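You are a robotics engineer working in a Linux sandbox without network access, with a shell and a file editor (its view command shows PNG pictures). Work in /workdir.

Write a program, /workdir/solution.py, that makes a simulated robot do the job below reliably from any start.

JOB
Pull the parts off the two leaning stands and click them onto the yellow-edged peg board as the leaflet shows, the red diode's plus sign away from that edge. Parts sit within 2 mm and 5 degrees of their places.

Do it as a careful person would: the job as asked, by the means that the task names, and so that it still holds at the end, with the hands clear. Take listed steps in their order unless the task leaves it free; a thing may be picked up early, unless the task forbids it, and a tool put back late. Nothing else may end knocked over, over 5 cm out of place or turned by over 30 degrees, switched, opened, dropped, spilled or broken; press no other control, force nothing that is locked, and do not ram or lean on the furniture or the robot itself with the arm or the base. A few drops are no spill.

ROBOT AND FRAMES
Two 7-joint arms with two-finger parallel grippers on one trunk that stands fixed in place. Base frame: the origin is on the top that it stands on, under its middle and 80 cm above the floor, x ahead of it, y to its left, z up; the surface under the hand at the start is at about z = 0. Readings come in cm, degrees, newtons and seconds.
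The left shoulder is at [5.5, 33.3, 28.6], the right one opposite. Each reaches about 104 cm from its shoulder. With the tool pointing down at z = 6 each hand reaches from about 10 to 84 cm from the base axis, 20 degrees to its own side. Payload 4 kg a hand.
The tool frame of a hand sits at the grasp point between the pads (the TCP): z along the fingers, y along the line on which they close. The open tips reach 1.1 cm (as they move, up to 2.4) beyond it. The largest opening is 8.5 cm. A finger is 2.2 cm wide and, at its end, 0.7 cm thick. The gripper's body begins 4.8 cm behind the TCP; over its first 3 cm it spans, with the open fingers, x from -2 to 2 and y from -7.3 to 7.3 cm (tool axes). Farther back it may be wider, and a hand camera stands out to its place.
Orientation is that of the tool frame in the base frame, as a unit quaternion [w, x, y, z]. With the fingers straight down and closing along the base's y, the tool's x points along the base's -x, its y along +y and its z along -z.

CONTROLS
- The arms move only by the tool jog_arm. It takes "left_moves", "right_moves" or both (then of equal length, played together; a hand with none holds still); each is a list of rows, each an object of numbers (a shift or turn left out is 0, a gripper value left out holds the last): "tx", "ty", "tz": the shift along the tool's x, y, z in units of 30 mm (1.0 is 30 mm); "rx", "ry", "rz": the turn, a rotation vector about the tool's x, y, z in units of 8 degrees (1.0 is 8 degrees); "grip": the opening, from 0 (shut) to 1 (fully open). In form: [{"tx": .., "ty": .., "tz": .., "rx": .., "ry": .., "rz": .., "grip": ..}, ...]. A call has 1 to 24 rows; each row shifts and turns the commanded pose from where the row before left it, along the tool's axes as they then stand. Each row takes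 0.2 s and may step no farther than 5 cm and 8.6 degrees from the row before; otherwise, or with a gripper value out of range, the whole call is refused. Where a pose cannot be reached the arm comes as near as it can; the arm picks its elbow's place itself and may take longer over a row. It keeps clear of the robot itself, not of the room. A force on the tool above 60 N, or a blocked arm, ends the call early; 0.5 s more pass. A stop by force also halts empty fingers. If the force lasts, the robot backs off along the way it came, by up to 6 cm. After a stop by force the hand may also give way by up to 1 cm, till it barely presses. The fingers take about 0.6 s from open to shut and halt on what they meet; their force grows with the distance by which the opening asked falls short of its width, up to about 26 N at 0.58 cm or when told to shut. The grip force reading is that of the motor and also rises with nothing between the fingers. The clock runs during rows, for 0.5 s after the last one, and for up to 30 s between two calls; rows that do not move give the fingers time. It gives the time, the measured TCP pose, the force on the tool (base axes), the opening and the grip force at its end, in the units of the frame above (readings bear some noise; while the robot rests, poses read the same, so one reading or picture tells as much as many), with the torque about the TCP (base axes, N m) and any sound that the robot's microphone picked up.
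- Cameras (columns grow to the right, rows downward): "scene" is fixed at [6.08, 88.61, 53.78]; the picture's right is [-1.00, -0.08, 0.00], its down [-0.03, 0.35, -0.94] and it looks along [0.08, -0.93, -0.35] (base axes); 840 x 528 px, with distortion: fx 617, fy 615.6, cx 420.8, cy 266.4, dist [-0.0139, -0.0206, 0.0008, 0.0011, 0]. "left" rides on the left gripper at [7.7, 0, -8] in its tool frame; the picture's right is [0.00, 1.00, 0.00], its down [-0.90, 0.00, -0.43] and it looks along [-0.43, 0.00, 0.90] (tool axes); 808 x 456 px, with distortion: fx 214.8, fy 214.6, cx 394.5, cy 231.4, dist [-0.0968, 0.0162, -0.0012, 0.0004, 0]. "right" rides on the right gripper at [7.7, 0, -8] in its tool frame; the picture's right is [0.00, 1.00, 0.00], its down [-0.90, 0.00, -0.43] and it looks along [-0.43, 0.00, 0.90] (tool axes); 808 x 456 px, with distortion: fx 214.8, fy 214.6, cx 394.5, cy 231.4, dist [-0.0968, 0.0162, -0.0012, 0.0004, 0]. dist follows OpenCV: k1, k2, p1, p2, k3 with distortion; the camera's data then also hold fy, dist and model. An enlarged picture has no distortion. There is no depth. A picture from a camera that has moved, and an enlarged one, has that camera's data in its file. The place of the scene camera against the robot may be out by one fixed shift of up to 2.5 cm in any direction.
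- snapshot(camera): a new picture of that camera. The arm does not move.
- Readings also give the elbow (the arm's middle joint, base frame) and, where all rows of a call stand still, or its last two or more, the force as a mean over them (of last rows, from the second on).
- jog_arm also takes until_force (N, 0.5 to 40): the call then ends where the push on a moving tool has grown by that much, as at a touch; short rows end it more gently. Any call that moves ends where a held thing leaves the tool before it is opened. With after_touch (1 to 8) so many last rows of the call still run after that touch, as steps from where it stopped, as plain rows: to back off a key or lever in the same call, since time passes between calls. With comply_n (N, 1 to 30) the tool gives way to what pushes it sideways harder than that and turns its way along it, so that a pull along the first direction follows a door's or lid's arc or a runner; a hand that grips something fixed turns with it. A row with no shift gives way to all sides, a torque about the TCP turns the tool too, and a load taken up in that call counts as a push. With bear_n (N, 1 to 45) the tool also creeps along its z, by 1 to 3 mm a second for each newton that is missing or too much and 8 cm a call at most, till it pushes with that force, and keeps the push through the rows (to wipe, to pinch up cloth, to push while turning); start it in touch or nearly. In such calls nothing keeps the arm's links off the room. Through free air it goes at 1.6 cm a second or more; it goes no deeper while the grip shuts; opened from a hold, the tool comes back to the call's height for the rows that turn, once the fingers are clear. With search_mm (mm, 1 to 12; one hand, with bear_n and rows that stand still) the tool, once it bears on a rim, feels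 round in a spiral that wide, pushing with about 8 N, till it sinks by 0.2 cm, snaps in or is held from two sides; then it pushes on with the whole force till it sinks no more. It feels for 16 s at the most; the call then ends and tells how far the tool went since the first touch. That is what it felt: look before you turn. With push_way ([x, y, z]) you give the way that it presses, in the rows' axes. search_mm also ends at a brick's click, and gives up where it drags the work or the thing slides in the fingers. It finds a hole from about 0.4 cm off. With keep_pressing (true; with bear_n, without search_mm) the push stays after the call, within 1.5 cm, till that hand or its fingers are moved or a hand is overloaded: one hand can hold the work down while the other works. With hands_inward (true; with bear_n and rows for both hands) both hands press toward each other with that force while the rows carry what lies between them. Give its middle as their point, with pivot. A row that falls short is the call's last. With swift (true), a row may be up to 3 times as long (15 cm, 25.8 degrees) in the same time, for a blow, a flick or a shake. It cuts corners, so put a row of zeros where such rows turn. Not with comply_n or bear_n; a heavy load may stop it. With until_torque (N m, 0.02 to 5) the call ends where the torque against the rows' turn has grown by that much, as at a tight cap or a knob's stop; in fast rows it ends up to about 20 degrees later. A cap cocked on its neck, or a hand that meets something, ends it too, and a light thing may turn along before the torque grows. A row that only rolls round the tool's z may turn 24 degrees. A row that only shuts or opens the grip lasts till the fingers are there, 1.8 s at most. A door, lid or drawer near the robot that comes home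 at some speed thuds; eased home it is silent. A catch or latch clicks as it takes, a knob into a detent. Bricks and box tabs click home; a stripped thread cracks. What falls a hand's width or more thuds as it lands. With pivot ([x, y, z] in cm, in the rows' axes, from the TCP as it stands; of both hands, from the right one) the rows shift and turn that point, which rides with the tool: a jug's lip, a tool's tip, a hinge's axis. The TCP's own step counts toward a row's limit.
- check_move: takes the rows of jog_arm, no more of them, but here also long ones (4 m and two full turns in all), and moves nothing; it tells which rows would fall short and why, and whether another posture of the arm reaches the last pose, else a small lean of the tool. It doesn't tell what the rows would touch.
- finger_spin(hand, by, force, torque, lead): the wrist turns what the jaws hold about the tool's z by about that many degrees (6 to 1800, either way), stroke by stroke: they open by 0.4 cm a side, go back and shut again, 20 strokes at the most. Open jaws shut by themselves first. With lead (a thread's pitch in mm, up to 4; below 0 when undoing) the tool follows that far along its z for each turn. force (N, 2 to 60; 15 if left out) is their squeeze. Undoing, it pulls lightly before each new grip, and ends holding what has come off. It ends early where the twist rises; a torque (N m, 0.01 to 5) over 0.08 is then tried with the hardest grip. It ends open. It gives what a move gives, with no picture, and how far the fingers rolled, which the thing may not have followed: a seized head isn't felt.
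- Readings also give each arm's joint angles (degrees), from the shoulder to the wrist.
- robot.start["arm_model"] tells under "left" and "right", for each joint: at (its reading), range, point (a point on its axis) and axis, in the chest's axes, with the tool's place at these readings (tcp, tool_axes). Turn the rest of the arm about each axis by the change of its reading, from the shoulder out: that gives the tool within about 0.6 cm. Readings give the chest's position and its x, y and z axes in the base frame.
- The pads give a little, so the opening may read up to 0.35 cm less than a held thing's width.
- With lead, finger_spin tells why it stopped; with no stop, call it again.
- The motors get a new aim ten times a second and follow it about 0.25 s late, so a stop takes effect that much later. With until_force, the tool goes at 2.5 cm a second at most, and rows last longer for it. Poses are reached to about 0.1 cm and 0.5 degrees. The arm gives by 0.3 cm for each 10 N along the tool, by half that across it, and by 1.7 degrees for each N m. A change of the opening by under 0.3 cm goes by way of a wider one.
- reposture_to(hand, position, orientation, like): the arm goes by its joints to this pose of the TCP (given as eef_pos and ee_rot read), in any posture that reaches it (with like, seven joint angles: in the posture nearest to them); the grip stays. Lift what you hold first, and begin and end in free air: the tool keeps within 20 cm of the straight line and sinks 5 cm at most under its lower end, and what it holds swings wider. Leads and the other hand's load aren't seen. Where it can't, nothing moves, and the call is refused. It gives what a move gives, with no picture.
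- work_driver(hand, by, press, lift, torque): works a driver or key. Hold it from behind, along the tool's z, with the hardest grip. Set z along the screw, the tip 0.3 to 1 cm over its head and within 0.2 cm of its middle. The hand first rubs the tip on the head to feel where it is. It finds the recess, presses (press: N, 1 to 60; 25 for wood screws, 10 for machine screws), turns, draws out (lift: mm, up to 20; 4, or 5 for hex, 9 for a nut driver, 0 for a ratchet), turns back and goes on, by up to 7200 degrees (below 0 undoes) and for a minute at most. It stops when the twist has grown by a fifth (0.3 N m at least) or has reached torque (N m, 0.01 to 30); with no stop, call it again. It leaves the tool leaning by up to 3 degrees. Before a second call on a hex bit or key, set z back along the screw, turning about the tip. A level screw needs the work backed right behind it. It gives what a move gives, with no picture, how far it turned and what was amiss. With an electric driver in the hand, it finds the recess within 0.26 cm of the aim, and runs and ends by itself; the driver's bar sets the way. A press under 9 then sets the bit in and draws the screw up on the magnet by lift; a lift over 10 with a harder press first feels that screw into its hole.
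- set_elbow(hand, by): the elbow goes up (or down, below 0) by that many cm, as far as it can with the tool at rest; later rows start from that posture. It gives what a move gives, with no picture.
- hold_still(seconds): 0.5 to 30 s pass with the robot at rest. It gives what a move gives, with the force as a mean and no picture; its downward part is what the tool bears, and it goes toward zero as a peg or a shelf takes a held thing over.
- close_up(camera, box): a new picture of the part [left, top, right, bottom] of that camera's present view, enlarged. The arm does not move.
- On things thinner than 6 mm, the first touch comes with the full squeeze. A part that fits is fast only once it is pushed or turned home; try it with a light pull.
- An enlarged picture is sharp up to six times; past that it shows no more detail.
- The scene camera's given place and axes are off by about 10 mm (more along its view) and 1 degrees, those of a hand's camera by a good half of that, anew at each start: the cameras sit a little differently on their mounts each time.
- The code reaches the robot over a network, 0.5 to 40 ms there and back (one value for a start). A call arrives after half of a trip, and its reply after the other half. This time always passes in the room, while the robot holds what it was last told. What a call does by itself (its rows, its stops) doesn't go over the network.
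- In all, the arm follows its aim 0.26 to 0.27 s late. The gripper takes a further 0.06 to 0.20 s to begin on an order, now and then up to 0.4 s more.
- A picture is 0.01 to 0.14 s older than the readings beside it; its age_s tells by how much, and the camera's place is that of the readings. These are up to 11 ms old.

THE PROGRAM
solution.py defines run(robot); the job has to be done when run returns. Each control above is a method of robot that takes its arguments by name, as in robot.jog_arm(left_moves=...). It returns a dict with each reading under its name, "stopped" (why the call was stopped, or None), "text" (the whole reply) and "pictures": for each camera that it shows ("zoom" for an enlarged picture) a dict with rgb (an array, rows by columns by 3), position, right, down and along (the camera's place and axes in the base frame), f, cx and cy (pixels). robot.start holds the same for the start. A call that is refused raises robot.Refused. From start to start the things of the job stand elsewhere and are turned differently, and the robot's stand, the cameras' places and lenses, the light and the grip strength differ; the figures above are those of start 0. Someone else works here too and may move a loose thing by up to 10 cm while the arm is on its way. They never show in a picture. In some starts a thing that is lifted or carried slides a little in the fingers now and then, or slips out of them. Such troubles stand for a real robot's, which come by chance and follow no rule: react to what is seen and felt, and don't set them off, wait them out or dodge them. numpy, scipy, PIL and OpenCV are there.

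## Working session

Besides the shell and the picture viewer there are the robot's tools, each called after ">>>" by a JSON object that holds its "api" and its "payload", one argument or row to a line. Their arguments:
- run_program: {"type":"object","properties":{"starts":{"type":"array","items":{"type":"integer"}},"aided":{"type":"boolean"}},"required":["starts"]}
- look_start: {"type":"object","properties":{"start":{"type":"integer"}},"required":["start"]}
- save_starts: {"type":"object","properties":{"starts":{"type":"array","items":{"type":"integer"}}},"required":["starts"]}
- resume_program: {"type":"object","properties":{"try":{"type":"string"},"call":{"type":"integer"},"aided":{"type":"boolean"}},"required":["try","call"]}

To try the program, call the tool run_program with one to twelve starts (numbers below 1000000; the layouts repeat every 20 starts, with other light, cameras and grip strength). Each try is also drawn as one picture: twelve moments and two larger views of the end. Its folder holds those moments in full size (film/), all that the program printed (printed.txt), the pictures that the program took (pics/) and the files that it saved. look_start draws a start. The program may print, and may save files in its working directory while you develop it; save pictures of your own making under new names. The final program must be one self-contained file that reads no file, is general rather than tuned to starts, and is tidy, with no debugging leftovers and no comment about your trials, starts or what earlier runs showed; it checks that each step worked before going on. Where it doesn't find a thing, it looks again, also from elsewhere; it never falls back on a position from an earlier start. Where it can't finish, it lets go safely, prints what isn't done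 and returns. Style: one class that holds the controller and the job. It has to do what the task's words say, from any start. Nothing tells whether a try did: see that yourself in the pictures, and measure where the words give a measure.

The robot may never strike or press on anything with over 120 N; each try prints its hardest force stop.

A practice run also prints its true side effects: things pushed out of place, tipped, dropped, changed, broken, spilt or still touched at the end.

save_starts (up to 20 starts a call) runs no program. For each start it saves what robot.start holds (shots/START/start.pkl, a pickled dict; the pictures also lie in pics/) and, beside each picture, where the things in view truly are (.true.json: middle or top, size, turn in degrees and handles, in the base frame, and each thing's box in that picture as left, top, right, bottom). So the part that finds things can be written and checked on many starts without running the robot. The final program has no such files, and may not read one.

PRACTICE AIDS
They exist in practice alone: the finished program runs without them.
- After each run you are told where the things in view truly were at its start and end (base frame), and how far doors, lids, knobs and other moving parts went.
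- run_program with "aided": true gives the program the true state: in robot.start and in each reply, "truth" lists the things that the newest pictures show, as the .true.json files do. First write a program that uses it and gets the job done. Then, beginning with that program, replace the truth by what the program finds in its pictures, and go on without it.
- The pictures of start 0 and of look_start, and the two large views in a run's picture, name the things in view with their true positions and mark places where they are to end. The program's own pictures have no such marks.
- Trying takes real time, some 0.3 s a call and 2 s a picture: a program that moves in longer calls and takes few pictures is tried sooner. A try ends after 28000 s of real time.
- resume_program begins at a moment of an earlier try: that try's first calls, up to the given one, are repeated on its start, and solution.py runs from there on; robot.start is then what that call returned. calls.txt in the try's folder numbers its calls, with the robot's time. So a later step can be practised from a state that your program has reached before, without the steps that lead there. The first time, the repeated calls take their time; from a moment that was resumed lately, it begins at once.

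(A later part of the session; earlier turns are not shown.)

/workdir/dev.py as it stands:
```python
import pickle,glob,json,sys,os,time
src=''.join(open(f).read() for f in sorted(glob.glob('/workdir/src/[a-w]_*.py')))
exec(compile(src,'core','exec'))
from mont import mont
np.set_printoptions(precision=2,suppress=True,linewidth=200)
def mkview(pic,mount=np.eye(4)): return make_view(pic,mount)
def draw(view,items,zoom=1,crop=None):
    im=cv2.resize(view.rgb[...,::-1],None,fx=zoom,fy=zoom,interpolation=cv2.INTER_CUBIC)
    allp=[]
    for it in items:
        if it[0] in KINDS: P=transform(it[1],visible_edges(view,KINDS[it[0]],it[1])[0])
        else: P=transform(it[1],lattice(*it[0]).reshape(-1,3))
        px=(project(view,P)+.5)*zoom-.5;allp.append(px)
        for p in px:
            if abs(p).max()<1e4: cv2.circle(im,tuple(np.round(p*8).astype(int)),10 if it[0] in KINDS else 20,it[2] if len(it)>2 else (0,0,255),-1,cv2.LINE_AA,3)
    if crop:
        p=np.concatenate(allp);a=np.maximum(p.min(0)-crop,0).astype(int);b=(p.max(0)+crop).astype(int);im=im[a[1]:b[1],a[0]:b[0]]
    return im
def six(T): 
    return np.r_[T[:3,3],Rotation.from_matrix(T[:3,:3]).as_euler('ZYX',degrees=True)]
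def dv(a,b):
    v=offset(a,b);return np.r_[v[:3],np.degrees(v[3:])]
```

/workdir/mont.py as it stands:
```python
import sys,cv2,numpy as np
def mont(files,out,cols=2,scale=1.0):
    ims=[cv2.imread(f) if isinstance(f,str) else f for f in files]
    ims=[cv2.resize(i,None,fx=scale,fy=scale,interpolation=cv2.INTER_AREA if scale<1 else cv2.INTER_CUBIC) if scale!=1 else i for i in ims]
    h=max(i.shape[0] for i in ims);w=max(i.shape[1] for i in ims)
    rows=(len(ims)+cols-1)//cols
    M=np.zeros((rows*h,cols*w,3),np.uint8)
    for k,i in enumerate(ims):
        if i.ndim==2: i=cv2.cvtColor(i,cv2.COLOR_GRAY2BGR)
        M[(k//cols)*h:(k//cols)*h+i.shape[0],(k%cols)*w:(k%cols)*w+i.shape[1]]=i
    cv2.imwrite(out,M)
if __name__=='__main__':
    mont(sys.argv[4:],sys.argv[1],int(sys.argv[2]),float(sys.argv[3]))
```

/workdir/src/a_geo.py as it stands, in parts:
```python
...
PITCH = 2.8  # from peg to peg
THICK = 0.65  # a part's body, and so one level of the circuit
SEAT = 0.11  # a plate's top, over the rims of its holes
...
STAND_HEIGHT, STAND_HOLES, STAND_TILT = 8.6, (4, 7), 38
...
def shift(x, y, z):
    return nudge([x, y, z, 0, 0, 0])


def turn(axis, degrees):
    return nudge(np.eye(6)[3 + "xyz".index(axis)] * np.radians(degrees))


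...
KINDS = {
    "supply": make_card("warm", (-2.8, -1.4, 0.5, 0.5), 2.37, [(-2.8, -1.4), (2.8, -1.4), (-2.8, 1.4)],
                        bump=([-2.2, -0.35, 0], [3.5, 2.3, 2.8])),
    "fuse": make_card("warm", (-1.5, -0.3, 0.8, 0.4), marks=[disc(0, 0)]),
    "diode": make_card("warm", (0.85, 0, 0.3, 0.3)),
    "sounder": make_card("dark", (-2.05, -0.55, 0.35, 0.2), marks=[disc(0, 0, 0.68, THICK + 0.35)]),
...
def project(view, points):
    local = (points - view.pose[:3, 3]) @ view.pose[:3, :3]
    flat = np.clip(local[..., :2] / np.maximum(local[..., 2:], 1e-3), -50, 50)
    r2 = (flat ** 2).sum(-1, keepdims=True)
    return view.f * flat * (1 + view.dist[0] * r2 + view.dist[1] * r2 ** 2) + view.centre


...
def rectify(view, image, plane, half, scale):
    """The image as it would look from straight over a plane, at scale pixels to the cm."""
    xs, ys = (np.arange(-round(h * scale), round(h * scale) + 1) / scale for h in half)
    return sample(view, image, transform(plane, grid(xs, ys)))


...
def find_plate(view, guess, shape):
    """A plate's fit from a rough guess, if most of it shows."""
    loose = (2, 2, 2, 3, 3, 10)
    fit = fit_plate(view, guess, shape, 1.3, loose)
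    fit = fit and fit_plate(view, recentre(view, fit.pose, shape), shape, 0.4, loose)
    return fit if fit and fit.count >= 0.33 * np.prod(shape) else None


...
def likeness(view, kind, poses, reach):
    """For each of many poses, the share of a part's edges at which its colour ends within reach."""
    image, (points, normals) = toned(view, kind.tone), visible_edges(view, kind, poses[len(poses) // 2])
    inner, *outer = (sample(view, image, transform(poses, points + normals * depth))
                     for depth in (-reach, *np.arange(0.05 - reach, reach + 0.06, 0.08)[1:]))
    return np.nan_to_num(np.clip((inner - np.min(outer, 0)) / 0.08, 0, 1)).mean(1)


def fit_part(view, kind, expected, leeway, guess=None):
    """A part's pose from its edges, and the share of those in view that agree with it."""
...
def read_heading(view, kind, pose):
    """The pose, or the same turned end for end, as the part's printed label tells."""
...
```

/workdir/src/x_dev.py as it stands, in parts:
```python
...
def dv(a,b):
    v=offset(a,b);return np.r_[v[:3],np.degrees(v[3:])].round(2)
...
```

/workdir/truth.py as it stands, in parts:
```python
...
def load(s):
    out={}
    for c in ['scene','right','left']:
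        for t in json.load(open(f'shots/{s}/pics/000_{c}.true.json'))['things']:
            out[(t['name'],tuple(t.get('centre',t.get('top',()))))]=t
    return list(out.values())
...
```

>>> {"api": "run_program", "payload": {
  "starts": [1,4,7,15,0,9]
}}

```text
start 1: the program ran to its end; ended at 206 s after 106 calls; force stops 0; side effects: none; picture: runs/021_start1/film.png
truly, at the start (base frame, cm): yellow-edged peg board middle [36.3, 36.5, 0.8], turned -89.0 degrees; supply block middle [18.2, 61.1, 5.4], turned -89.0 degrees; fuse card middle [18.8, 51.3, 4.8], turned 1.0 degrees; sounder card middle [29.7, 62.6, 13.5], turned 1.0 degrees; resistor card middle [29.7, 57.0, 13.5], turned 1.0 degrees; long link middle [18.2, 19.6, 6.5], turned 7.0 degrees; medium link middle [27.0, 20.7, 13.4], turned 7.0 degrees; diode card middle [29.9, 51.4, 13.5], turned 1.0 degrees; long link middle [18.9, 14.0, 6.5], turned 7.0 degrees; medium link middle [27.7, 15.1, 13.4], turned 7.0 degrees; medium link middle [17.4, 8.2, 4.8], turned 7.0 degrees; medium link middle [28.4, 9.6, 13.4], turned 7.0 degrees; short link middle [24.3, 54.2, 9.1], turned 1.0 degrees; short link middle [22.9, 8.9, 9.1], turned 7.0 degrees; clear spacer middle [39.1, 0.5, 1.6], turned -90.0 degrees; power lead middle [35.5, 5.0, 1.0]
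truly, at the end (base frame, cm): yellow-edged peg board middle [36.3, 36.5, 0.8], turned -89.0 degrees; supply block middle [18.2, 61.1, 5.4], turned -89.0 degrees; fuse card middle [18.8, 51.3, 4.8], turned 1.0 degrees; sounder card middle [29.7, 62.6, 13.5], turned 1.0 degrees; resistor card middle [29.7, 57.0, 13.5], turned 1.0 degrees; long link middle [18.2, 19.6, 6.5], turned 7.0 degrees; medium link middle [27.0, 20.7, 13.4], turned 7.0 degrees; diode card middle [29.9, 51.4, 13.5], turned 1.0 degrees; long link middle [18.9, 14.0, 6.5], turned 7.0 degrees; medium link middle [27.7, 15.1, 13.4], turned 7.0 degrees; medium link middle [17.4, 8.2, 4.8], turned 7.0 degrees; medium link middle [28.4, 9.6, 13.4], turned 7.0 degrees; short link middle [24.3, 54.2, 9.1], turned 1.0 degrees; short link middle [22.9, 8.9, 9.1], turned 7.0 degrees; link stand middle [22.6, 14.5, 7.8], turned -83.0 degrees; module stand middle [24.6, 57.0, 7.8], turned -89.0 degrees

start 4: the program ran to its end; ended at 157 s after 89 calls; force stops 0; side effects: none; picture: runs/021_start4/film.png
truly, at the start (base frame, cm): yellow-edged peg board middle [23.2, 25.6, 0.8], turned 95.0 degrees; supply block middle [16.7, 50.7, 5.4], turned -86.0 degrees; fuse card middle [17.8, 40.9, 4.8], turned 4.0 degrees; sounder card middle [28.1, 52.8, 13.5], turned 4.0 degrees; resistor card middle [28.4, 47.2, 13.5], turned 4.0 degrees; long link middle [15.2, 10.1, 6.5], turned 5.0 degrees; medium link middle [24.0, 10.9, 13.4], turned 5.0 degrees; diode card middle [28.8, 41.6, 13.5], turned 4.0 degrees; long link middle [15.7, 4.6, 6.5], turned 5.0 degrees; medium link middle [24.5, 5.3, 13.4], turned 5.0 degrees; medium link middle [13.9, -1.2, 4.8], turned 5.0 degrees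; medium link middle [24.9, -0.3, 13.4], turned 5.0 degrees; short link middle [23.1, 44.1, 9.1], turned 4.0 degrees; short link middle [19.4, -0.8, 9.1], turned 5.0 degrees; link stand middle [19.3, 4.9, 7.8], turned -85.0 degrees; power lead middle [30.5, -5.0, 1.0]
truly, at the end (base frame, cm): yellow-edged peg board middle [23.2, 25.6, 0.8], turned 95.0 degrees; supply block middle [16.7, 50.7, 5.4], turned -86.0 degrees; fuse card middle [17.8, 40.9, 4.8], turned 4.0 degrees; sounder card middle [28.1, 52.8, 13.5], turned 4.0 degrees; resistor card middle [28.4, 47.2, 13.5], turned 4.0 degrees; long link middle [15.2, 10.1, 6.5], turned 5.0 degrees; medium link middle [24.0, 10.9, 13.4], turned 5.0 degrees; diode card middle [28.8, 41.6, 13.5], turned 4.0 degrees; long link middle [15.7, 4.6, 6.5], turned 5.0 degrees; medium link middle [24.5, 5.3, 13.4], turned 5.0 degrees; medium link middle [13.9, -1.2, 4.8], turned 5.0 degrees; medium link middle [24.9, -0.3, 13.4], turned 5.0 degrees; short link middle [23.1, 44.1, 9.1], turned 4.0 degrees; short link middle [19.4, -0.8, 9.1], turned 5.0 degrees; link stand middle [19.3, 4.9, 7.8], turned -85.0 degrees; module stand middle [23.3, 46.9, 7.8], turned -86.0 degrees
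truly, parts that move: speed knob turns from 0 (shut) to 180 (open) degrees: -0 at the start, -0 to -0 on the way, -0 at the end; fan turns from 0 (shut) to 360 (open) degrees: -0 at the start, -0 to -0 on the way, -0 at the end

start 7: the program ran to its end; ended at 119 s after 79 calls; force stops 0; side effects: none; picture: runs/021_start7/film.png
truly, at the start (base frame, cm): yellow-edged peg board middle [27.8, 6.7, 0.8], turned -8.0 degrees; supply block middle [26.9, 33.6, 5.4], turned -92.0 degrees; fuse card middle [27.1, 23.8, 4.8], turned -2.0 degrees; sounder card middle [38.5, 34.6, 13.5], turned -2.0 degrees; resistor card middle [38.3, 29.0, 13.5], turned -2.0 degrees; long link middle [24.7, -8.9, 6.5], turned -3.0 degrees; medium link middle [33.5, -9.5, 13.4], turned -3.0 degrees; diode card middle [38.1, 23.4, 13.5], turned -2.0 degrees; long link middle [24.4, -14.5, 6.5], turned -3.0 degrees; medium link middle [33.2, -15.0, 13.4], turned -3.0 degrees; medium link middle [21.8, -20.0, 4.8], turned -3.0 degrees; medium link middle [32.8, -20.6, 13.4], turned -3.0 degrees; short link middle [32.7, 26.4, 9.1], turned -2.0 degrees; short link middle [27.3, -20.3, 9.1], turned -3.0 degrees; link stand middle [28.0, -14.7, 7.8], turned -93.0 degrees; leaflet middle [57.4, 3.0, 13.3], turned -97.0 degrees
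truly, at the end (base frame, cm): yellow-edged peg board middle [27.8, 6.7, 0.8], turned -8.0 degrees; supply block middle [26.9, 33.6, 5.4], turned -92.0 degrees; fuse card middle [27.1, 23.8, 4.8], turned -2.0 degrees; sounder card middle [38.5, 34.6, 13.5], turned -2.0 degrees; resistor card middle [38.3, 29.0, 13.5], turned -2.0 degrees; long link middle [24.7, -8.9, 6.5], turned -3.0 degrees; medium link middle [33.5, -9.5, 13.4], turned -3.0 degrees; diode card middle [38.1, 23.4, 13.5], turned -2.0 degrees; long link middle [24.4, -14.5, 6.5], turned -3.0 degrees; medium link middle [33.2, -15.0, 13.4], turned -3.0 degrees; medium link middle [21.8, -20.0, 4.8], turned -3.0 degrees; medium link middle [32.8, -20.6, 13.4], turned -3.0 degrees; short link middle [32.7, 26.4, 9.1], turned -2.0 degrees; short link middle [27.3, -20.3, 9.1], turned -3.0 degrees; link stand middle [28.0, -14.7, 7.8], turned -93.0 degrees; power plug middle [25.6, -27.0, 3.9], turned -90.0 degrees
truly, parts that move: fan switch slides from 0 (shut) to 6 (open) mm: 0 at the start, 0 to 0 on the way, 0 at the end; speed knob turns from 0 (shut) to 180 (open) degrees: -0 at the start, -0 to -0 on the way, -0 at the end

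start 15: the program ran to its end; ended at 153 s after 90 calls; force stops 0; side effects: none; picture: runs/021_start15/film.png
truly, at the start (base frame, cm): yellow-edged peg board middle [22.5, 31.3, 0.8], turned -90.0 degrees; supply block middle [19.6, 55.7, 5.4], turned -95.0 degrees; fuse card middle [19.2, 45.9, 4.8], turned -5.0 degrees; sounder card middle [31.2, 56.1, 13.5], turned -5.0 degrees; resistor card middle [30.7, 50.5, 13.5], turned -5.0 degrees; long link middle [26.1, 15.1, 6.5], turned 8.0 degrees; medium link middle [34.8, 16.3, 13.4], turned 8.0 degrees; diode card middle [30.2, 44.9, 13.5], turned -5.0 degrees; long link middle [26.9, 9.5, 6.5], turned 8.0 degrees; medium link middle [35.6, 10.7, 13.4], turned 8.0 degrees; medium link middle [25.5, 3.7, 4.8], turned 8.0 degrees; medium link middle [36.4, 5.2, 13.4], turned 8.0 degrees; short link middle [25.0, 48.2, 9.1], turned -5.0 degrees; short link middle [30.9, 4.4, 9.1], turned 8.0 degrees; red diode module middle [54.3, -11.4, 15.3], turned 180.0 degrees; leaflet middle [52.6, 31.3, 13.3], turned -90.0 degrees
truly, at the end (base frame, cm): yellow-edged peg board middle [22.5, 31.3, 0.8], turned -90.0 degrees; supply block middle [19.6, 55.7, 5.4], turned -95.0 degrees; fuse card middle [19.2, 45.9, 4.8], turned -5.0 degrees; sounder card middle [31.2, 56.1, 13.5], turned -5.0 degrees; resistor card middle [30.7, 50.5, 13.5], turned -5.0 degrees; long link middle [26.1, 15.1, 6.5], turned 8.0 degrees; medium link middle [34.8, 16.3, 13.4], turned 8.0 degrees; diode card middle [30.2, 44.9, 13.5], turned -5.0 degrees; long link middle [26.9, 9.5, 6.5], turned 8.0 degrees; medium link middle [35.6, 10.7, 13.4], turned 8.0 degrees; medium link middle [25.5, 3.7, 4.8],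 turned 8.0 degrees; medium link middle [36.4, 5.2, 13.4], turned 8.0 degrees; short link middle [25.0, 48.2, 9.1], turned -5.0 degrees; short link middle [30.9, 4.4, 9.1], turned 8.0 degrees; link stand middle [30.5, 10.0, 7.8], turned -82.0 degrees; leaflet middle [52.6, 31.3, 13.3], turned -90.0 degrees

start 0: the program ran to its end; ended at 137 s after 81 calls; force stops 0; side effects: none; picture: runs/021_start0/film.png
truly, at the start (base frame, cm): yellow-edged peg board middle [33.6, 6.7, 0.8], turned -91.0 degrees; supply block middle [17.5, 31.2, 5.4], turned -93.0 degrees; fuse card middle [17.4, 21.4, 4.8], turned -3.0 degrees; sounder card middle [29.0, 32.0, 13.5], turned -3.0 degrees; resistor card middle [28.7, 26.4, 13.5], turned -3.0 degrees; long link middle [23.9, -7.6, 6.5], turned -2.0 degrees; medium link middle [32.7, -8.0, 13.4], turned -2.0 degrees; diode card middle [28.4, 20.8, 13.5], turned -3.0 degrees; long link middle [23.7, -13.2, 6.5], turned -2.0 degrees; medium link middle [32.5, -13.6, 13.4], turned -2.0 degrees; medium link middle [21.2, -18.7, 4.8], turned -2.0 degrees; medium link middle [32.3, -19.2, 13.4], turned -2.0 degrees; short link middle [23.1, 23.9, 9.1], turned -3.0 degrees; short link middle [26.8, -19.0, 9.1], turned -2.0 degrees; link stand middle [27.4, -13.4, 7.8], turned -92.0 degrees; leaflet middle [60.3, 5.8, 13.3], turned -90.0 degrees
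truly, at the end (base frame, cm): yellow-edged peg board middle [33.6, 6.7, 0.8], turned -91.0 degrees; supply block middle [17.5, 31.2, 5.4], turned -93.0 degrees; fuse card middle [17.4, 21.4, 4.8], turned -3.0 degrees; sounder card middle [29.0, 32.0, 13.5], turned -3.0 degrees; resistor card middle [28.7, 26.4, 13.5], turned -3.0 degrees; long link middle [23.9, -7.6, 6.5], turned -2.0 degrees; medium link middle [32.7, -8.0, 13.4], turned -2.0 degrees; diode card middle [28.4, 20.8, 13.5], turned -3.0 degrees; long link middle [23.7, -13.2, 6.5], turned -2.0 degrees; medium link middle [32.5, -13.6, 13.4], turned -2.0 degrees; medium link middle [21.2, -18.7, 4.8], turned -2.0 degrees; medium link middle [32.3, -19.2, 13.4], turned -2.0 degrees; short link middle [23.1, 23.9, 9.1], turned -3.0 degrees; short link middle [26.8, -19.0, 9.1], turned -2.0 degrees; module stand middle [23.6, 26.7, 7.8], turned -93.0 degrees; link stand middle [27.4, -13.4, 7.8], turned -92.0 degrees
truly, parts that move: fan turns from 0 (shut) to 360 (open) degrees: -0 at the start, -0 to -0 on the way, -0 at the end; speed knob turns from 0 (shut) to 180 (open) degrees: -0 at the start, -0 to -0 on the way, -0 at the end

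start 9: the program ran to its end; ended at 140 s after 82 calls; force stops 0; side effects: none; picture: runs/021_start9/film.png
truly, at the start (base frame, cm): yellow-edged peg board middle [32.7, 6.0, 0.8], turned -87.0 degrees; supply block middle [16.7, 30.7, 5.4], turned -92.0 degrees; fuse card middle [16.8, 20.8, 4.8], turned -2.0 degrees; sounder card middle [28.2, 31.6, 13.5], turned -2.0 degrees; resistor card middle [28.0, 26.0, 13.5], turned -2.0 degrees; long link middle [24.7, -8.8, 6.5], turned -5.0 degrees; medium link middle [33.5, -9.5, 13.4], turned -5.0 degrees; diode card middle [27.8, 20.4, 13.5], turned -2.0 degrees; long link middle [24.2, -14.3, 6.5], turned -5.0 degrees; medium link middle [33.0, -15.1, 13.4], turned -5.0 degrees; medium link middle [21.6, -19.7, 4.8], turned -5.0 degrees; medium link middle [32.5, -20.7, 13.4], turned -5.0 degrees; short link middle [22.4, 23.4, 9.1], turned -2.0 degrees; short link middle [27.0, -20.2, 9.1], turned -5.0 degrees; three-stud link middle [52.5, 43.0, 0.9], turned -93.0 degrees; module stand middle [22.9, 26.2, 7.8], turned -92.0 degrees
truly, at the end (base frame, cm): yellow-edged peg board middle [32.7, 6.0, 0.8], turned -87.0 degrees; supply block middle [16.7, 30.7, 5.4], turned -92.0 degrees; fuse card middle [16.8, 20.8, 4.8], turned -2.0 degrees; sounder card middle [28.2, 31.6, 13.5], turned -2.0 degrees; resistor card middle [28.0, 26.0, 13.5], turned -2.0 degrees; long link middle [24.7, -8.8, 6.5], turned -5.0 degrees; medium link middle [33.5, -9.5, 13.4], turned -5.0 degrees; diode card middle [27.8, 20.4, 13.5], turned -2.0 degrees; long link middle [24.2, -14.3, 6.5], turned -5.0 degrees; medium link middle [33.0, -15.1, 13.4], turned -5.0 degrees; medium link middle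 [21.6, -19.7, 4.8], turned -5.0 degrees; medium link middle [32.5, -20.7, 13.4], turned -5.0 degrees; short link middle [22.4, 23.4, 9.1], turned -2.0 degrees; short link middle [27.0, -20.2, 9.1], turned -5.0 degrees; module stand middle [22.9, 26.2, 7.8], turned -92.0 degrees; link stand middle [27.9, -14.7, 7.8], turned -95.0 degrees
truly, parts that move: speed knob turns from 0 (shut) to 180 (open) degrees: -0 at the start, -0 to -0 on the way, -0 at the end
```

```bash
cd /workdir; grep -v "follow.*\] \[" runs/021_*/log.txt | cut -c10-230
```

```text
start0/log.txt:[28 42 l] mount [ 0.35  0.49 -0.13  0.11  0.11  0.04] [ 33.96   6.67   1.06 -90.75   0.06   0.  ]
start0/log.txt:[28 42 l] leaflet [ 50.46   6.67   0.   -88.     0.    62.  ]
start0/log.txt:[28 42 l] guess [ 23.63  26.67   8.6  -93.     0.    38.  ]
start0/log.txt:[34 61 l] stand [ 23.64  26.76   8.58 -92.81  -0.15  38.18] 23
start0/log.txt:[34 61 l] follow travel [  10.34   19.09   26.15    1.02  -17.21 -160.44] False False
start0/log.txt:[40 79 l] stand [ 23.66  26.76   8.58 -92.74  -0.1   37.91] 23
start0/log.txt:[40 79 l] guess [ 27.63 -13.66   8.6  -93.     0.    38.  ]
start0/log.txt:[45 85 l] stand [ 27.43 -13.34   8.57 -92.14  -0.21  37.69] 28
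start0/log.txt:[50 92 l] stand [ 27.45 -13.36   8.57 -92.02  -0.07  37.87] 28
start0/log.txt:[50 92 l] guess [ 59.29 -26.66   8.6  -78.     0.    38.  ]
start0/log.txt:[81 136 r] mount [-0.09  0.46 -0.86  0.01 -0.11 -0.49] [ 33.91   6.59   1.1  -90.56   0.02   0.07]
start0/log.txt:[81 136 r] end: real 247 s, lowest elbow 50 {'reposture_to': 37.0, 'snapshot': 23.2, 'close_up': 27.1, 'check_move': 18.8, 'jog_arm': 92.4, 'set_elbow': 18.3} cpu 28
start1/log.txt:[30 50 l] mount [-0.43 -0.5   0.4   0.03  0.14 -0.07] [ 36.58  36.54   1.08 -88.44  -0.07  -0.02]
start1/log.txt:[30 50 l] leaflet [ 52.58  36.54   0.   -90.     0.    62.  ]
start1/log.txt:[30 50 l] guess [ 56.91  45.87   8.6  -87.     0.    38.  ]
start1/log.txt:[34 61 l] follow travel [ 48.88  41.54  30.06 146.77  32.22 158.66] False False
start1/log.txt:[40 79 l] guess [ 57.25  27.87   8.6  -69.     0.    38.  ]
start1/log.txt:[40 79 l] follow travel [  48.18   28.53   30.08 -122.77   32.22 -158.66] False False
start1/log.txt:[51 106 l] guess [ 21.25  19.21   8.6  -81.     0.    38.  ]
start1/log.txt:[57 118 l] stand [ 22.56  14.51   8.61 -82.36  -0.38  37.93] 28
start1/log.txt:[62 125 l] stand [ 22.55  14.5    8.62 -82.33  -0.33  37.86] 28
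start1/log.txt:[62 125 l] guess [  70.25   53.54    8.6  -120.      0.     38.  ]
start1/log.txt:[73 146 l] follow travel [  46.61   44.25   29.88 -142.28   38.81 -142.12] False False
start1/log.txt:[106 206 r] mount [-0.03  0.1   0.07  0.11  0.29 -0.45] [ 36.65  36.59   1.15 -88.51  -0.04   0.  ]
start1/log.txt:[106 206 r] end: real 341 s, lowest elbow 50 {'reposture_to': 56.4, 'snapshot': 23.2, 'close_up': 33.0, 'check_move': 21.9, 'jog_arm': 136.4, 'set_elbow': 23.9} cpu 44
start15/log.txt:[36 55 l] mount [-0.14 -0.47  0.32  0.3  -0.07 -0.22] [ 22.69  31.21   1.11 -90.07  -0.1    0.03]
start15/log.txt:[36 55 l] leaflet [ 42.69  31.21   0.   -90.     0.    62.  ]
start15/log.txt:[36 55 l] guess [ 25.69  51.21   8.6  -96.     0.    38.  ]
start15/log.txt:[41 68 l] stand [ 25.45  50.93   8.68 -94.88   0.37  38.26] 18
start15/log.txt:[46 76 l] stand [ 25.49  50.91   8.64 -95.04   0.09  37.78] 19
start15/log.txt:[46 76 l] guess [ 30.69   9.54   8.6  -81.     0.    38.  ]
start15/log.txt:[46 76 l] follow travel [  21.92   12.15   30.11 -134.77   32.22 -158.66] False False
start15/log.txt:[52 94 l] stand [ 30.42   9.95   8.64 -82.23  -0.1   37.75] 28
start15/log.txt:[57 100 l] stand [ 30.42   9.97   8.66 -82.16  -0.07  38.05] 28
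start15/log.txt:[57 100 l] guess [ 45.02  18.54   8.6  -96.     0.    38.  ]
start15/log.txt:[90 152 r] mount [-0.57 -0.18  1.13  0.34 -0.01 -0.05] [ 22.72  31.36   1.09 -89.86  -0.15   0.01]
start15/log.txt:[90 152 r] end: real 271 s, lowest elbow 52 {'reposture_to': 37.0, 'snapshot': 25.0, 'check_move': 20.3, 'jog_arm': 99.0, 'set_elbow': 24.8, 'close_up': 33.7} cpu 30
start4/log.txt:[31 50 l] mount [-0.1  -0.03 -0.58  0.43  0.23  0.19] [22.91 25.54  1.14 94.37 -0.13  0.02]
start4/log.txt:[31 50 l] leaflet [  42.91   25.54    0.   -104.      0.     62.  ]
start4/log.txt:[31 50 l] guess [ 23.58  47.21   8.6  -87.     0.    38.  ]
start4/log.txt:[31 50 l] follow travel [  9.42  44.8   26.94  83.63  11.77 141.03] False False
start4/log.txt:[41 76 l] stand [ 23.37  46.88   8.66 -86.5    0.25  37.9 ] 21
start4/log.txt:[47 84 l] stand [ 23.38  46.88   8.67 -86.56   0.09  38.11] 22
start4/log.txt:[47 84 l] guess [ 19.58   4.54   8.6  -87.     0.    38.  ]
start4/log.txt:[47 84 l] follow travel [  16.83    8.26   31.43 -144.9    19.78 -168.02] False False
start4/log.txt:[52 101 l] stand [ 19.42   4.84   8.65 -85.48   0.06  38.1 ] 28
start4/log.txt:[57 107 l] stand [ 19.43   4.85   8.63 -85.47   0.18  37.95] 28
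start4/log.txt:[57 107 l] guess [  46.91   14.21    8.6  -105.      0.     38.  ]
start4/log.txt:[89 157 r] mount [-0.74 -0.22 -0.83  0.03  0.23 -0.02] [22.84 25.49  1.12 94.73 -0.03 -0.05]
start4/log.txt:[89 157 r] end: real 273 s, lowest elbow 58 {'reposture_to': 42.1, 'snapshot': 23.3, 'close_up': 28.8, 'check_move': 25.7, 'jog_arm': 102.1, 'set_elbow': 19.2} cpu 33
start7/log.txt:[28 38 l] mount [-0.11 -0.36 -0.13 -0.35  0.35  0.19] [27.92  6.96  1.13 -7.26 -0.12 -0.03]
start7/log.txt:[28 38 l] leaflet [ 47.92   6.96   0.   -96.     0.    62.  ]
start7/log.txt:[28 38 l] guess [ 33.26  29.63   8.6  -93.     0.    38.  ]
start7/log.txt:[33 52 l] stand [ 33.26  29.07   8.71 -91.23  -0.33  38.15] 24
start7/log.txt:[38 60 l] stand [ 33.26  29.08   8.7  -91.36  -0.42  38.38] 21
start7/log.txt:[38 60 l] guess [ 28.59 -15.37   8.6  -93.     0.    38.  ]
start7/log.txt:[43 67 l] stand [ 28.12 -14.81   8.7  -92.87  -0.63  37.93] 28
start7/log.txt:[48 73 l] stand [ 28.14 -14.82   8.72 -92.86  -0.55  37.83] 28
start7/log.txt:[48 73 l] guess [ 53.59  -8.37   8.6  -99.     0.    38.  ]
start7/log.txt:[79 118 r] mount [ 0.26 -0.36  0.55  0.05  0.18 -0.25] [27.83  6.96  1.08 -8.4  -0.16 -0.09]
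start7/log.txt:[79 118 r] end: real 210 s, lowest elbow 58 {'reposture_to': 19.5, 'snapshot': 23.1, 'close_up': 27.4, 'check_move': 16.5, 'jog_arm': 78.7, 'set_elbow': 23.2} cpu 22
start9/log.txt:[29 42 l] mount [-0.05 -0.54 -1.21 -0.39 -0.24 -0.12] [ 33.01   5.99   1.08 -86.82   0.12   0.14]
start9/log.txt:[29 42 l] leaflet [ 48.51   5.99   0.   -90.     0.    62.  ]
start9/log.txt:[29 42 l] guess [ 23.01  26.65   8.6  -90.     0.    38.  ]
start9/log.txt:[35 61 l] stand [ 22.91  26.16   8.64 -92.14  -0.16  38.19] 26
start9/log.txt:[35 61 l] follow travel [  7.57  18.66  24.16  35.16 -28.46 173.7 ] False False
start9/log.txt:[40 79 l] stand [ 22.9   26.14   8.62 -92.05  -0.1   37.9 ] 21
start9/log.txt:[40 79 l] guess [ 28.01 -15.01   8.6  -93.     0.    38.  ]
start9/log.txt:[46 90 l] stand [ 27.88 -14.73   8.59 -94.81  -0.24  37.89] 28
start9/log.txt:[51 98 l] stand [ 27.93 -14.73   8.65 -94.66  -0.03  38.17] 28
start9/log.txt:[51 98 l] guess [ 44.01   6.65   8.6  -90.     0.    38.  ]
start9/log.txt:[82 140 r] mount [ 0.14  0.34  0.03 -0.44 -0.32 -0.06] [ 32.98   6.06   1.11 -86.35   0.06   0.16]
start9/log.txt:[82 140 r] end: real 249 s, lowest elbow 54 {'reposture_to': 37.0, 'snapshot': 22.9, 'close_up': 28.7, 'check_move': 19.0, 'jog_arm': 89.9, 'set_elbow': 21.4} cpu 29
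```

```bash
cd /workdir && cat > t4.py <<'EOF'
from dev import *
def loadrun(r):
    L=pickle.load(open(glob.glob(f'/workdir/runs/{r}/log.pkl')[0],'rb'))
    L['views']=[Record(**v,grey=v['rgb'].mean(2,dtype=np.float32)) for v in L['views']]
    return L
EOF
cat > t5.py <<'EOF'
from t4 import *
ims=[]
for r in sorted(glob.glob('runs/021_*')):
    L=loadrun(r[5:]);V=[v for v in L['views'] if v.tag=='survey']
    v=V[-1];o=np.nan_to_num(rectify(v,v.rgb.astype(np.float32),L['leaflet']@shift(0,15,0),(24,17),16))[::-1,:,::-1].astype(np.uint8).copy()
    cv2.putText(o,r[9:],(5,20),0,.7,(0,0,255),2);ims.append(o)
mont(ims,'v/a.png',2,1)
EOF
python t5.py
```

```text
(no output)
```

View /workdir/v/a.png

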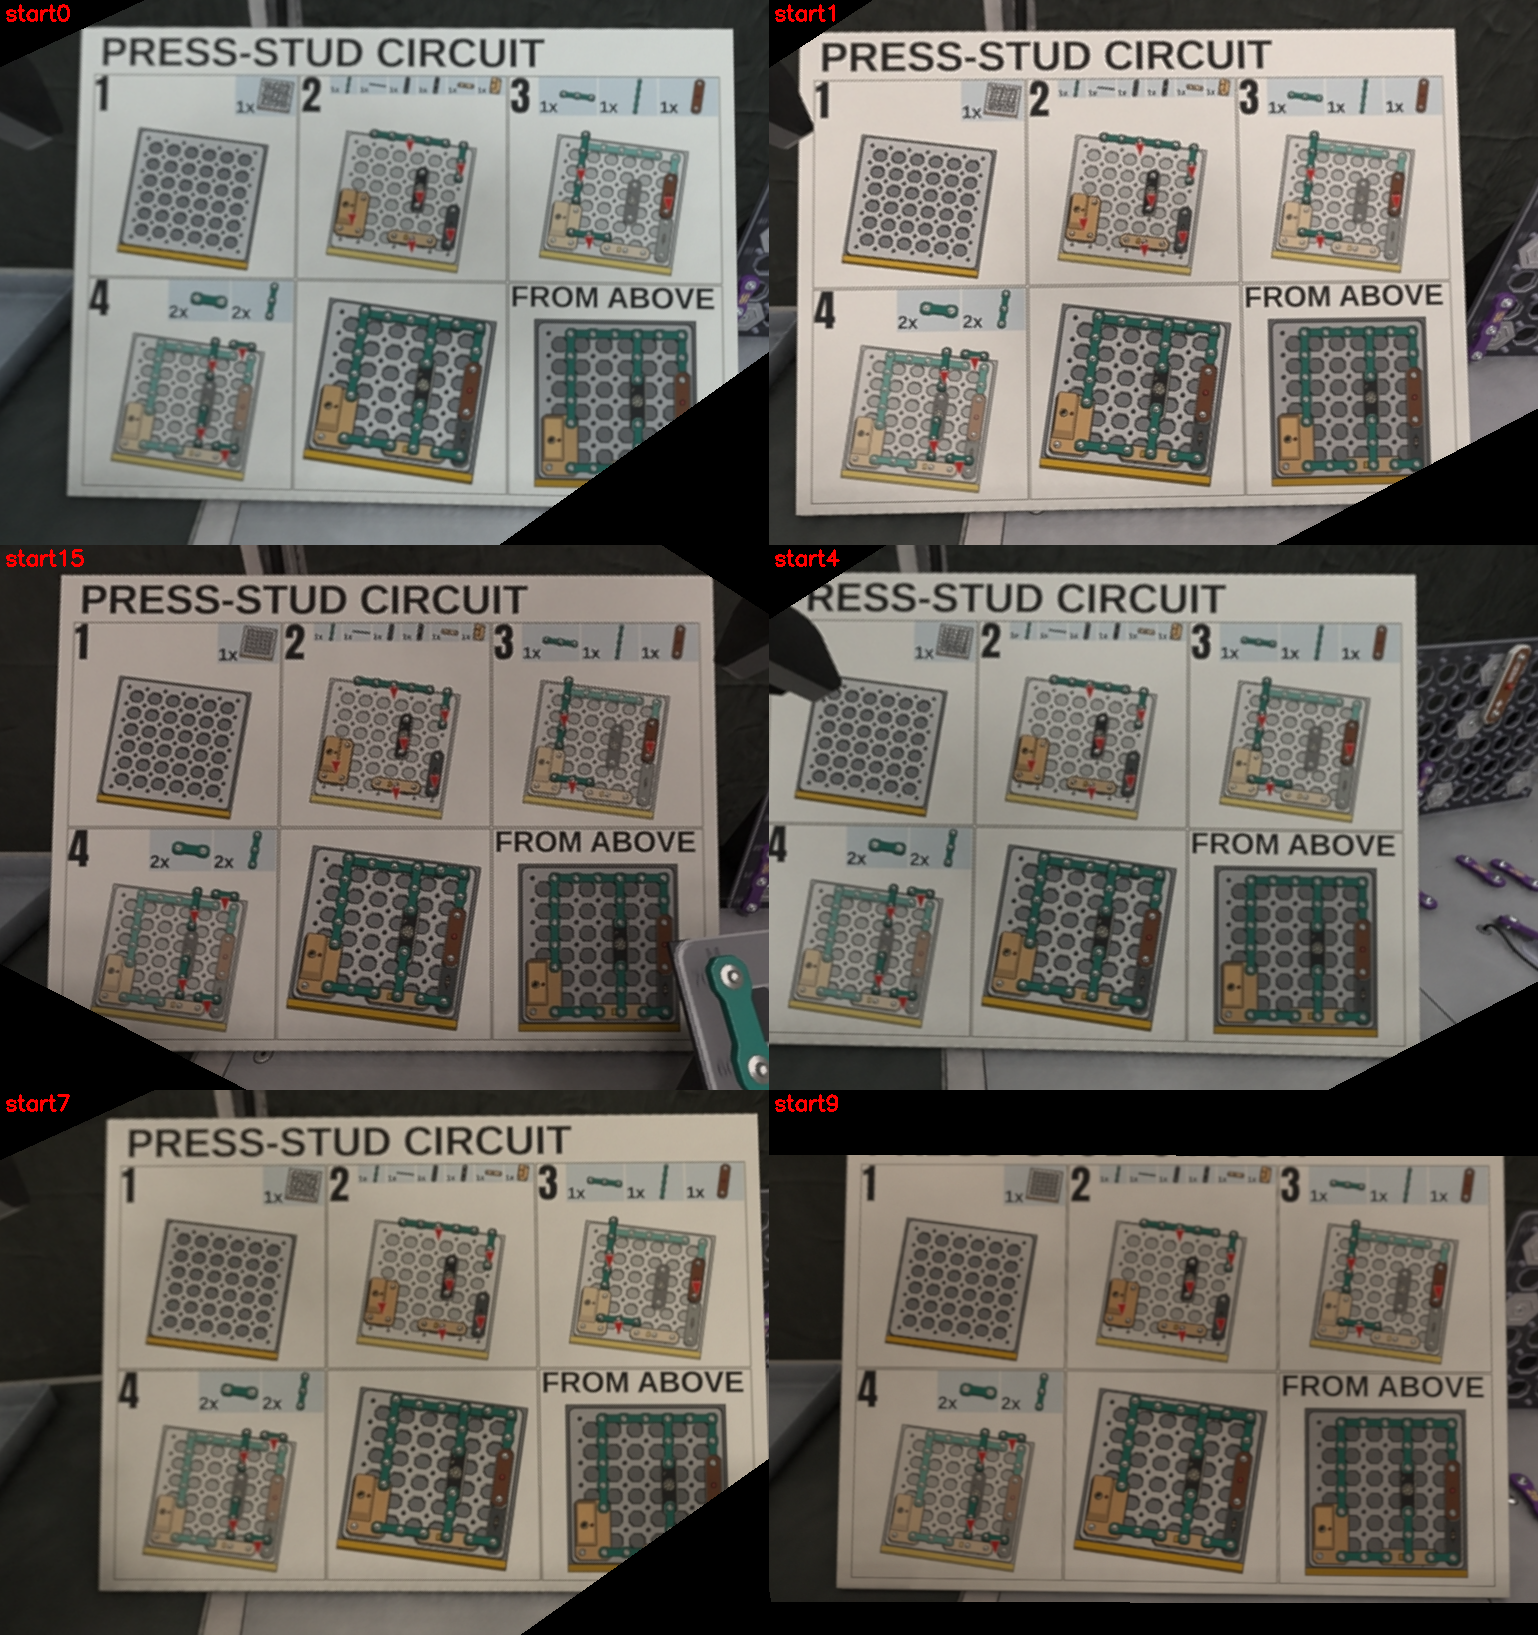

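```bash
cd /workdir && cat >> t4.py <<'EOF'
SRC=[('supply',1,.5,1),('fuse',1,4,1),('short link',1,3,3.5),('sounder',1,0,6),('resistor',1,2,6),('diode',1,4,6),('long link',0,0,2),('long link',0,2,2),('medium link',0,4,1),('short link',0,4,3.5),('medium link',0,0,6),('medium link',0,2,6),('medium link',0,4,6)]
def src_place(c,r): return shift((c-2)*PITCH,(r-3.5)*PITCH,SEAT)@turn('z',90)
def standviews(pat='021_*'):
    for r in sorted(glob.glob('/workdir/runs/'+pat)):
        L=loadrun(os.path.basename(r))
        for v in [v for v in L['views'] if v.tag=='survey'][:-1]:
            for S in L['stands']:
                c=project(v,S[None,:3,3])[0]
                if np.abs(c-[404,228]).max()<130:
                    f=find_plate(v,S,STAND_HOLES)
                    if f: yield r[-7:],v,f.pose,int(S[1,3]>L['board'][1,3])
EOF
cat > t5.py <<'EOF'
from t4 import *
ims=[]
for r,v,S,mod in standviews():
    out=[]
    if mod:
        ims.append(np.nan_to_num(rectify(v,v.rgb.astype(np.float32),S@shift(0,0,SEAT+THICK),(8,12),16))[::-1,:,::-1].astype(np.uint8))
    for name,si,c,row in SRC:
        if si!=mod: continue
        k=KINDS[name];P=S@src_place(c,row)
        lk=likeness(v,k,P[None],.2)[0]
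        p,sc=fit_part(v,k,P,(.2,.2,.03,.3,.3,3))
        ok=np.allclose(read_heading(v,k,P),P)
        out.append('%s %.2f %.2f %s%s'%(name[:3],lk,sc,dv(P,p)[[0,1,5]].round(2).tolist() if np.abs(dv(P,p)[:2]).max()>.08 else '','' if ok else ' FLIP'))
    print(r,mod,' | '.join(out))
mont(ims,'v/a.png',5,1.1)
EOF
python t5.py
```

```text
_start0 1 sup 0.99 0.95  | fus 1.00 1.00  | sho 0.97 0.94  | sou 1.00 0.97  | res 0.98 0.98  | dio 1.00 0.84 
_start0 1 sup 0.94 0.75  | fus 1.00 0.84  | sho 0.96 0.85  | sou 1.00 0.88  | res 0.99 1.00  | dio 1.00 1.00 
_start0 0 lon 1.00 0.96  | lon 1.00 0.86  | med 0.99 0.89  | sho 0.97 0.91  | med 0.98 0.98  | med 0.97 0.88  | med 0.98 1.00 
_start0 0 lon 1.00 0.99  | lon 1.00 0.85  | med 0.99 0.96  | sho 0.97 0.98  | med 0.98 1.00  | med 0.97 0.88  | med 0.98 0.98 
_start1 0 lon 1.00 0.96  | lon 1.00 0.95  | med 0.99 0.78  | sho 0.99 0.97  | med 0.99 0.98  | med 0.99 0.94  | med 0.81 0.95 
_start1 0 lon 1.00 0.94  | lon 1.00 0.88  | med 0.99 0.90  | sho 0.98 0.97  | med 0.98 1.00  | med 0.98 0.96  | med 0.42 0.75 
start15 1 sup 1.00 0.93  | fus 0.99 0.98  | sho 0.97 0.84  | sou 0.99 1.00  | res 1.00 1.00  | dio 1.00 1.00 
start15 1 sup 1.00 0.96  | fus 1.00 1.00  | sho 0.98 0.98  | sou 1.00 0.99  | res 1.00 1.00  | dio 0.99 1.00 
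start15 0 lon 1.00 0.96  | lon 1.00 0.88  | med 0.99 0.98  | sho 0.99 1.00  | med 0.98 0.98  | med 0.99 0.85  | med 0.98 0.99 
start15 0 lon 1.00 0.70  | lon 1.00 0.96  | med 0.99 0.97  | sho 0.98 1.00  | med 0.98 0.69  | med 0.98 0.99  | med 0.98 0.99 
_start4 1 sup 1.00 1.00  | fus 1.00 1.00  | sho 0.97 0.73  | sou 1.00 1.00  | res 1.00 1.00  | dio 1.00 1.00 
_start4 1 sup 1.00 1.00  | fus 1.00 1.00  | sho 0.98 0.97  | sou 0.99 0.99  | res 1.00 1.00  | dio 0.99 1.00 
_start4 0 lon 1.00 0.93  | lon 1.00 0.83  | med 0.99 0.87  | sho 0.98 0.95  | med 0.98 0.99  | med 0.98 0.87  | med 0.99 1.00 
_start4 0 lon 1.00 0.94  | lon 1.00 0.82  | med 0.99 0.85  | sho 0.98 0.94  | med 0.98 1.00  | med 0.98 0.91  | med 0.98 1.00 
_start7 1 sup 1.00 0.98  | fus 1.00 0.99  | sho 0.97 0.94  | sou 1.00 0.97  | res 1.00 1.00  | dio 1.00 0.94 
_start7 1 sup 0.92 0.74  | fus 1.00 0.93  | sho 0.97 0.78  | sou 1.00 0.97  | res 1.00 1.00  | dio 1.00 1.00 
_start7 0 lon 1.00 0.91  | lon 1.00 0.84  | med 0.99 0.82  | sho 0.97 0.94  | med 0.98 0.94  | med 0.98 0.93  | med 0.98 1.00 
_start7 0 lon 1.00 0.97  | lon 1.00 0.88  | med 0.99 0.98  | sho 0.98 0.95  | med 0.98 0.91  | med 0.99 0.83  | med 0.98 0.96 
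_start9 1 sup 1.00 0.95  | fus 1.00 0.93  | sho 0.97 0.88  | sou 1.00 0.88  | res 0.98 0.90  | dio 1.00 0.77 
_start9 1 sup 0.99 0.80  | fus 0.99 0.50  | sho 0.97 0.83  | sou 1.00 0.94  | res 1.00 0.98  | dio 1.00 0.80 
_start9 0 lon 1.00 0.79  | lon 1.00 0.83  | med 0.98 0.83  | sho 0.96 0.86  | med 0.98 0.97  | med 0.98 0.87  | med 0.98 0.97 
_start9 0 lon 1.00 0.95  | lon 1.00 0.89  | med 0.98 0.91  | sho 0.97 0.89  | med 0.98 0.92  | med 0.97 0.80  | med 0.98 0.89 
```

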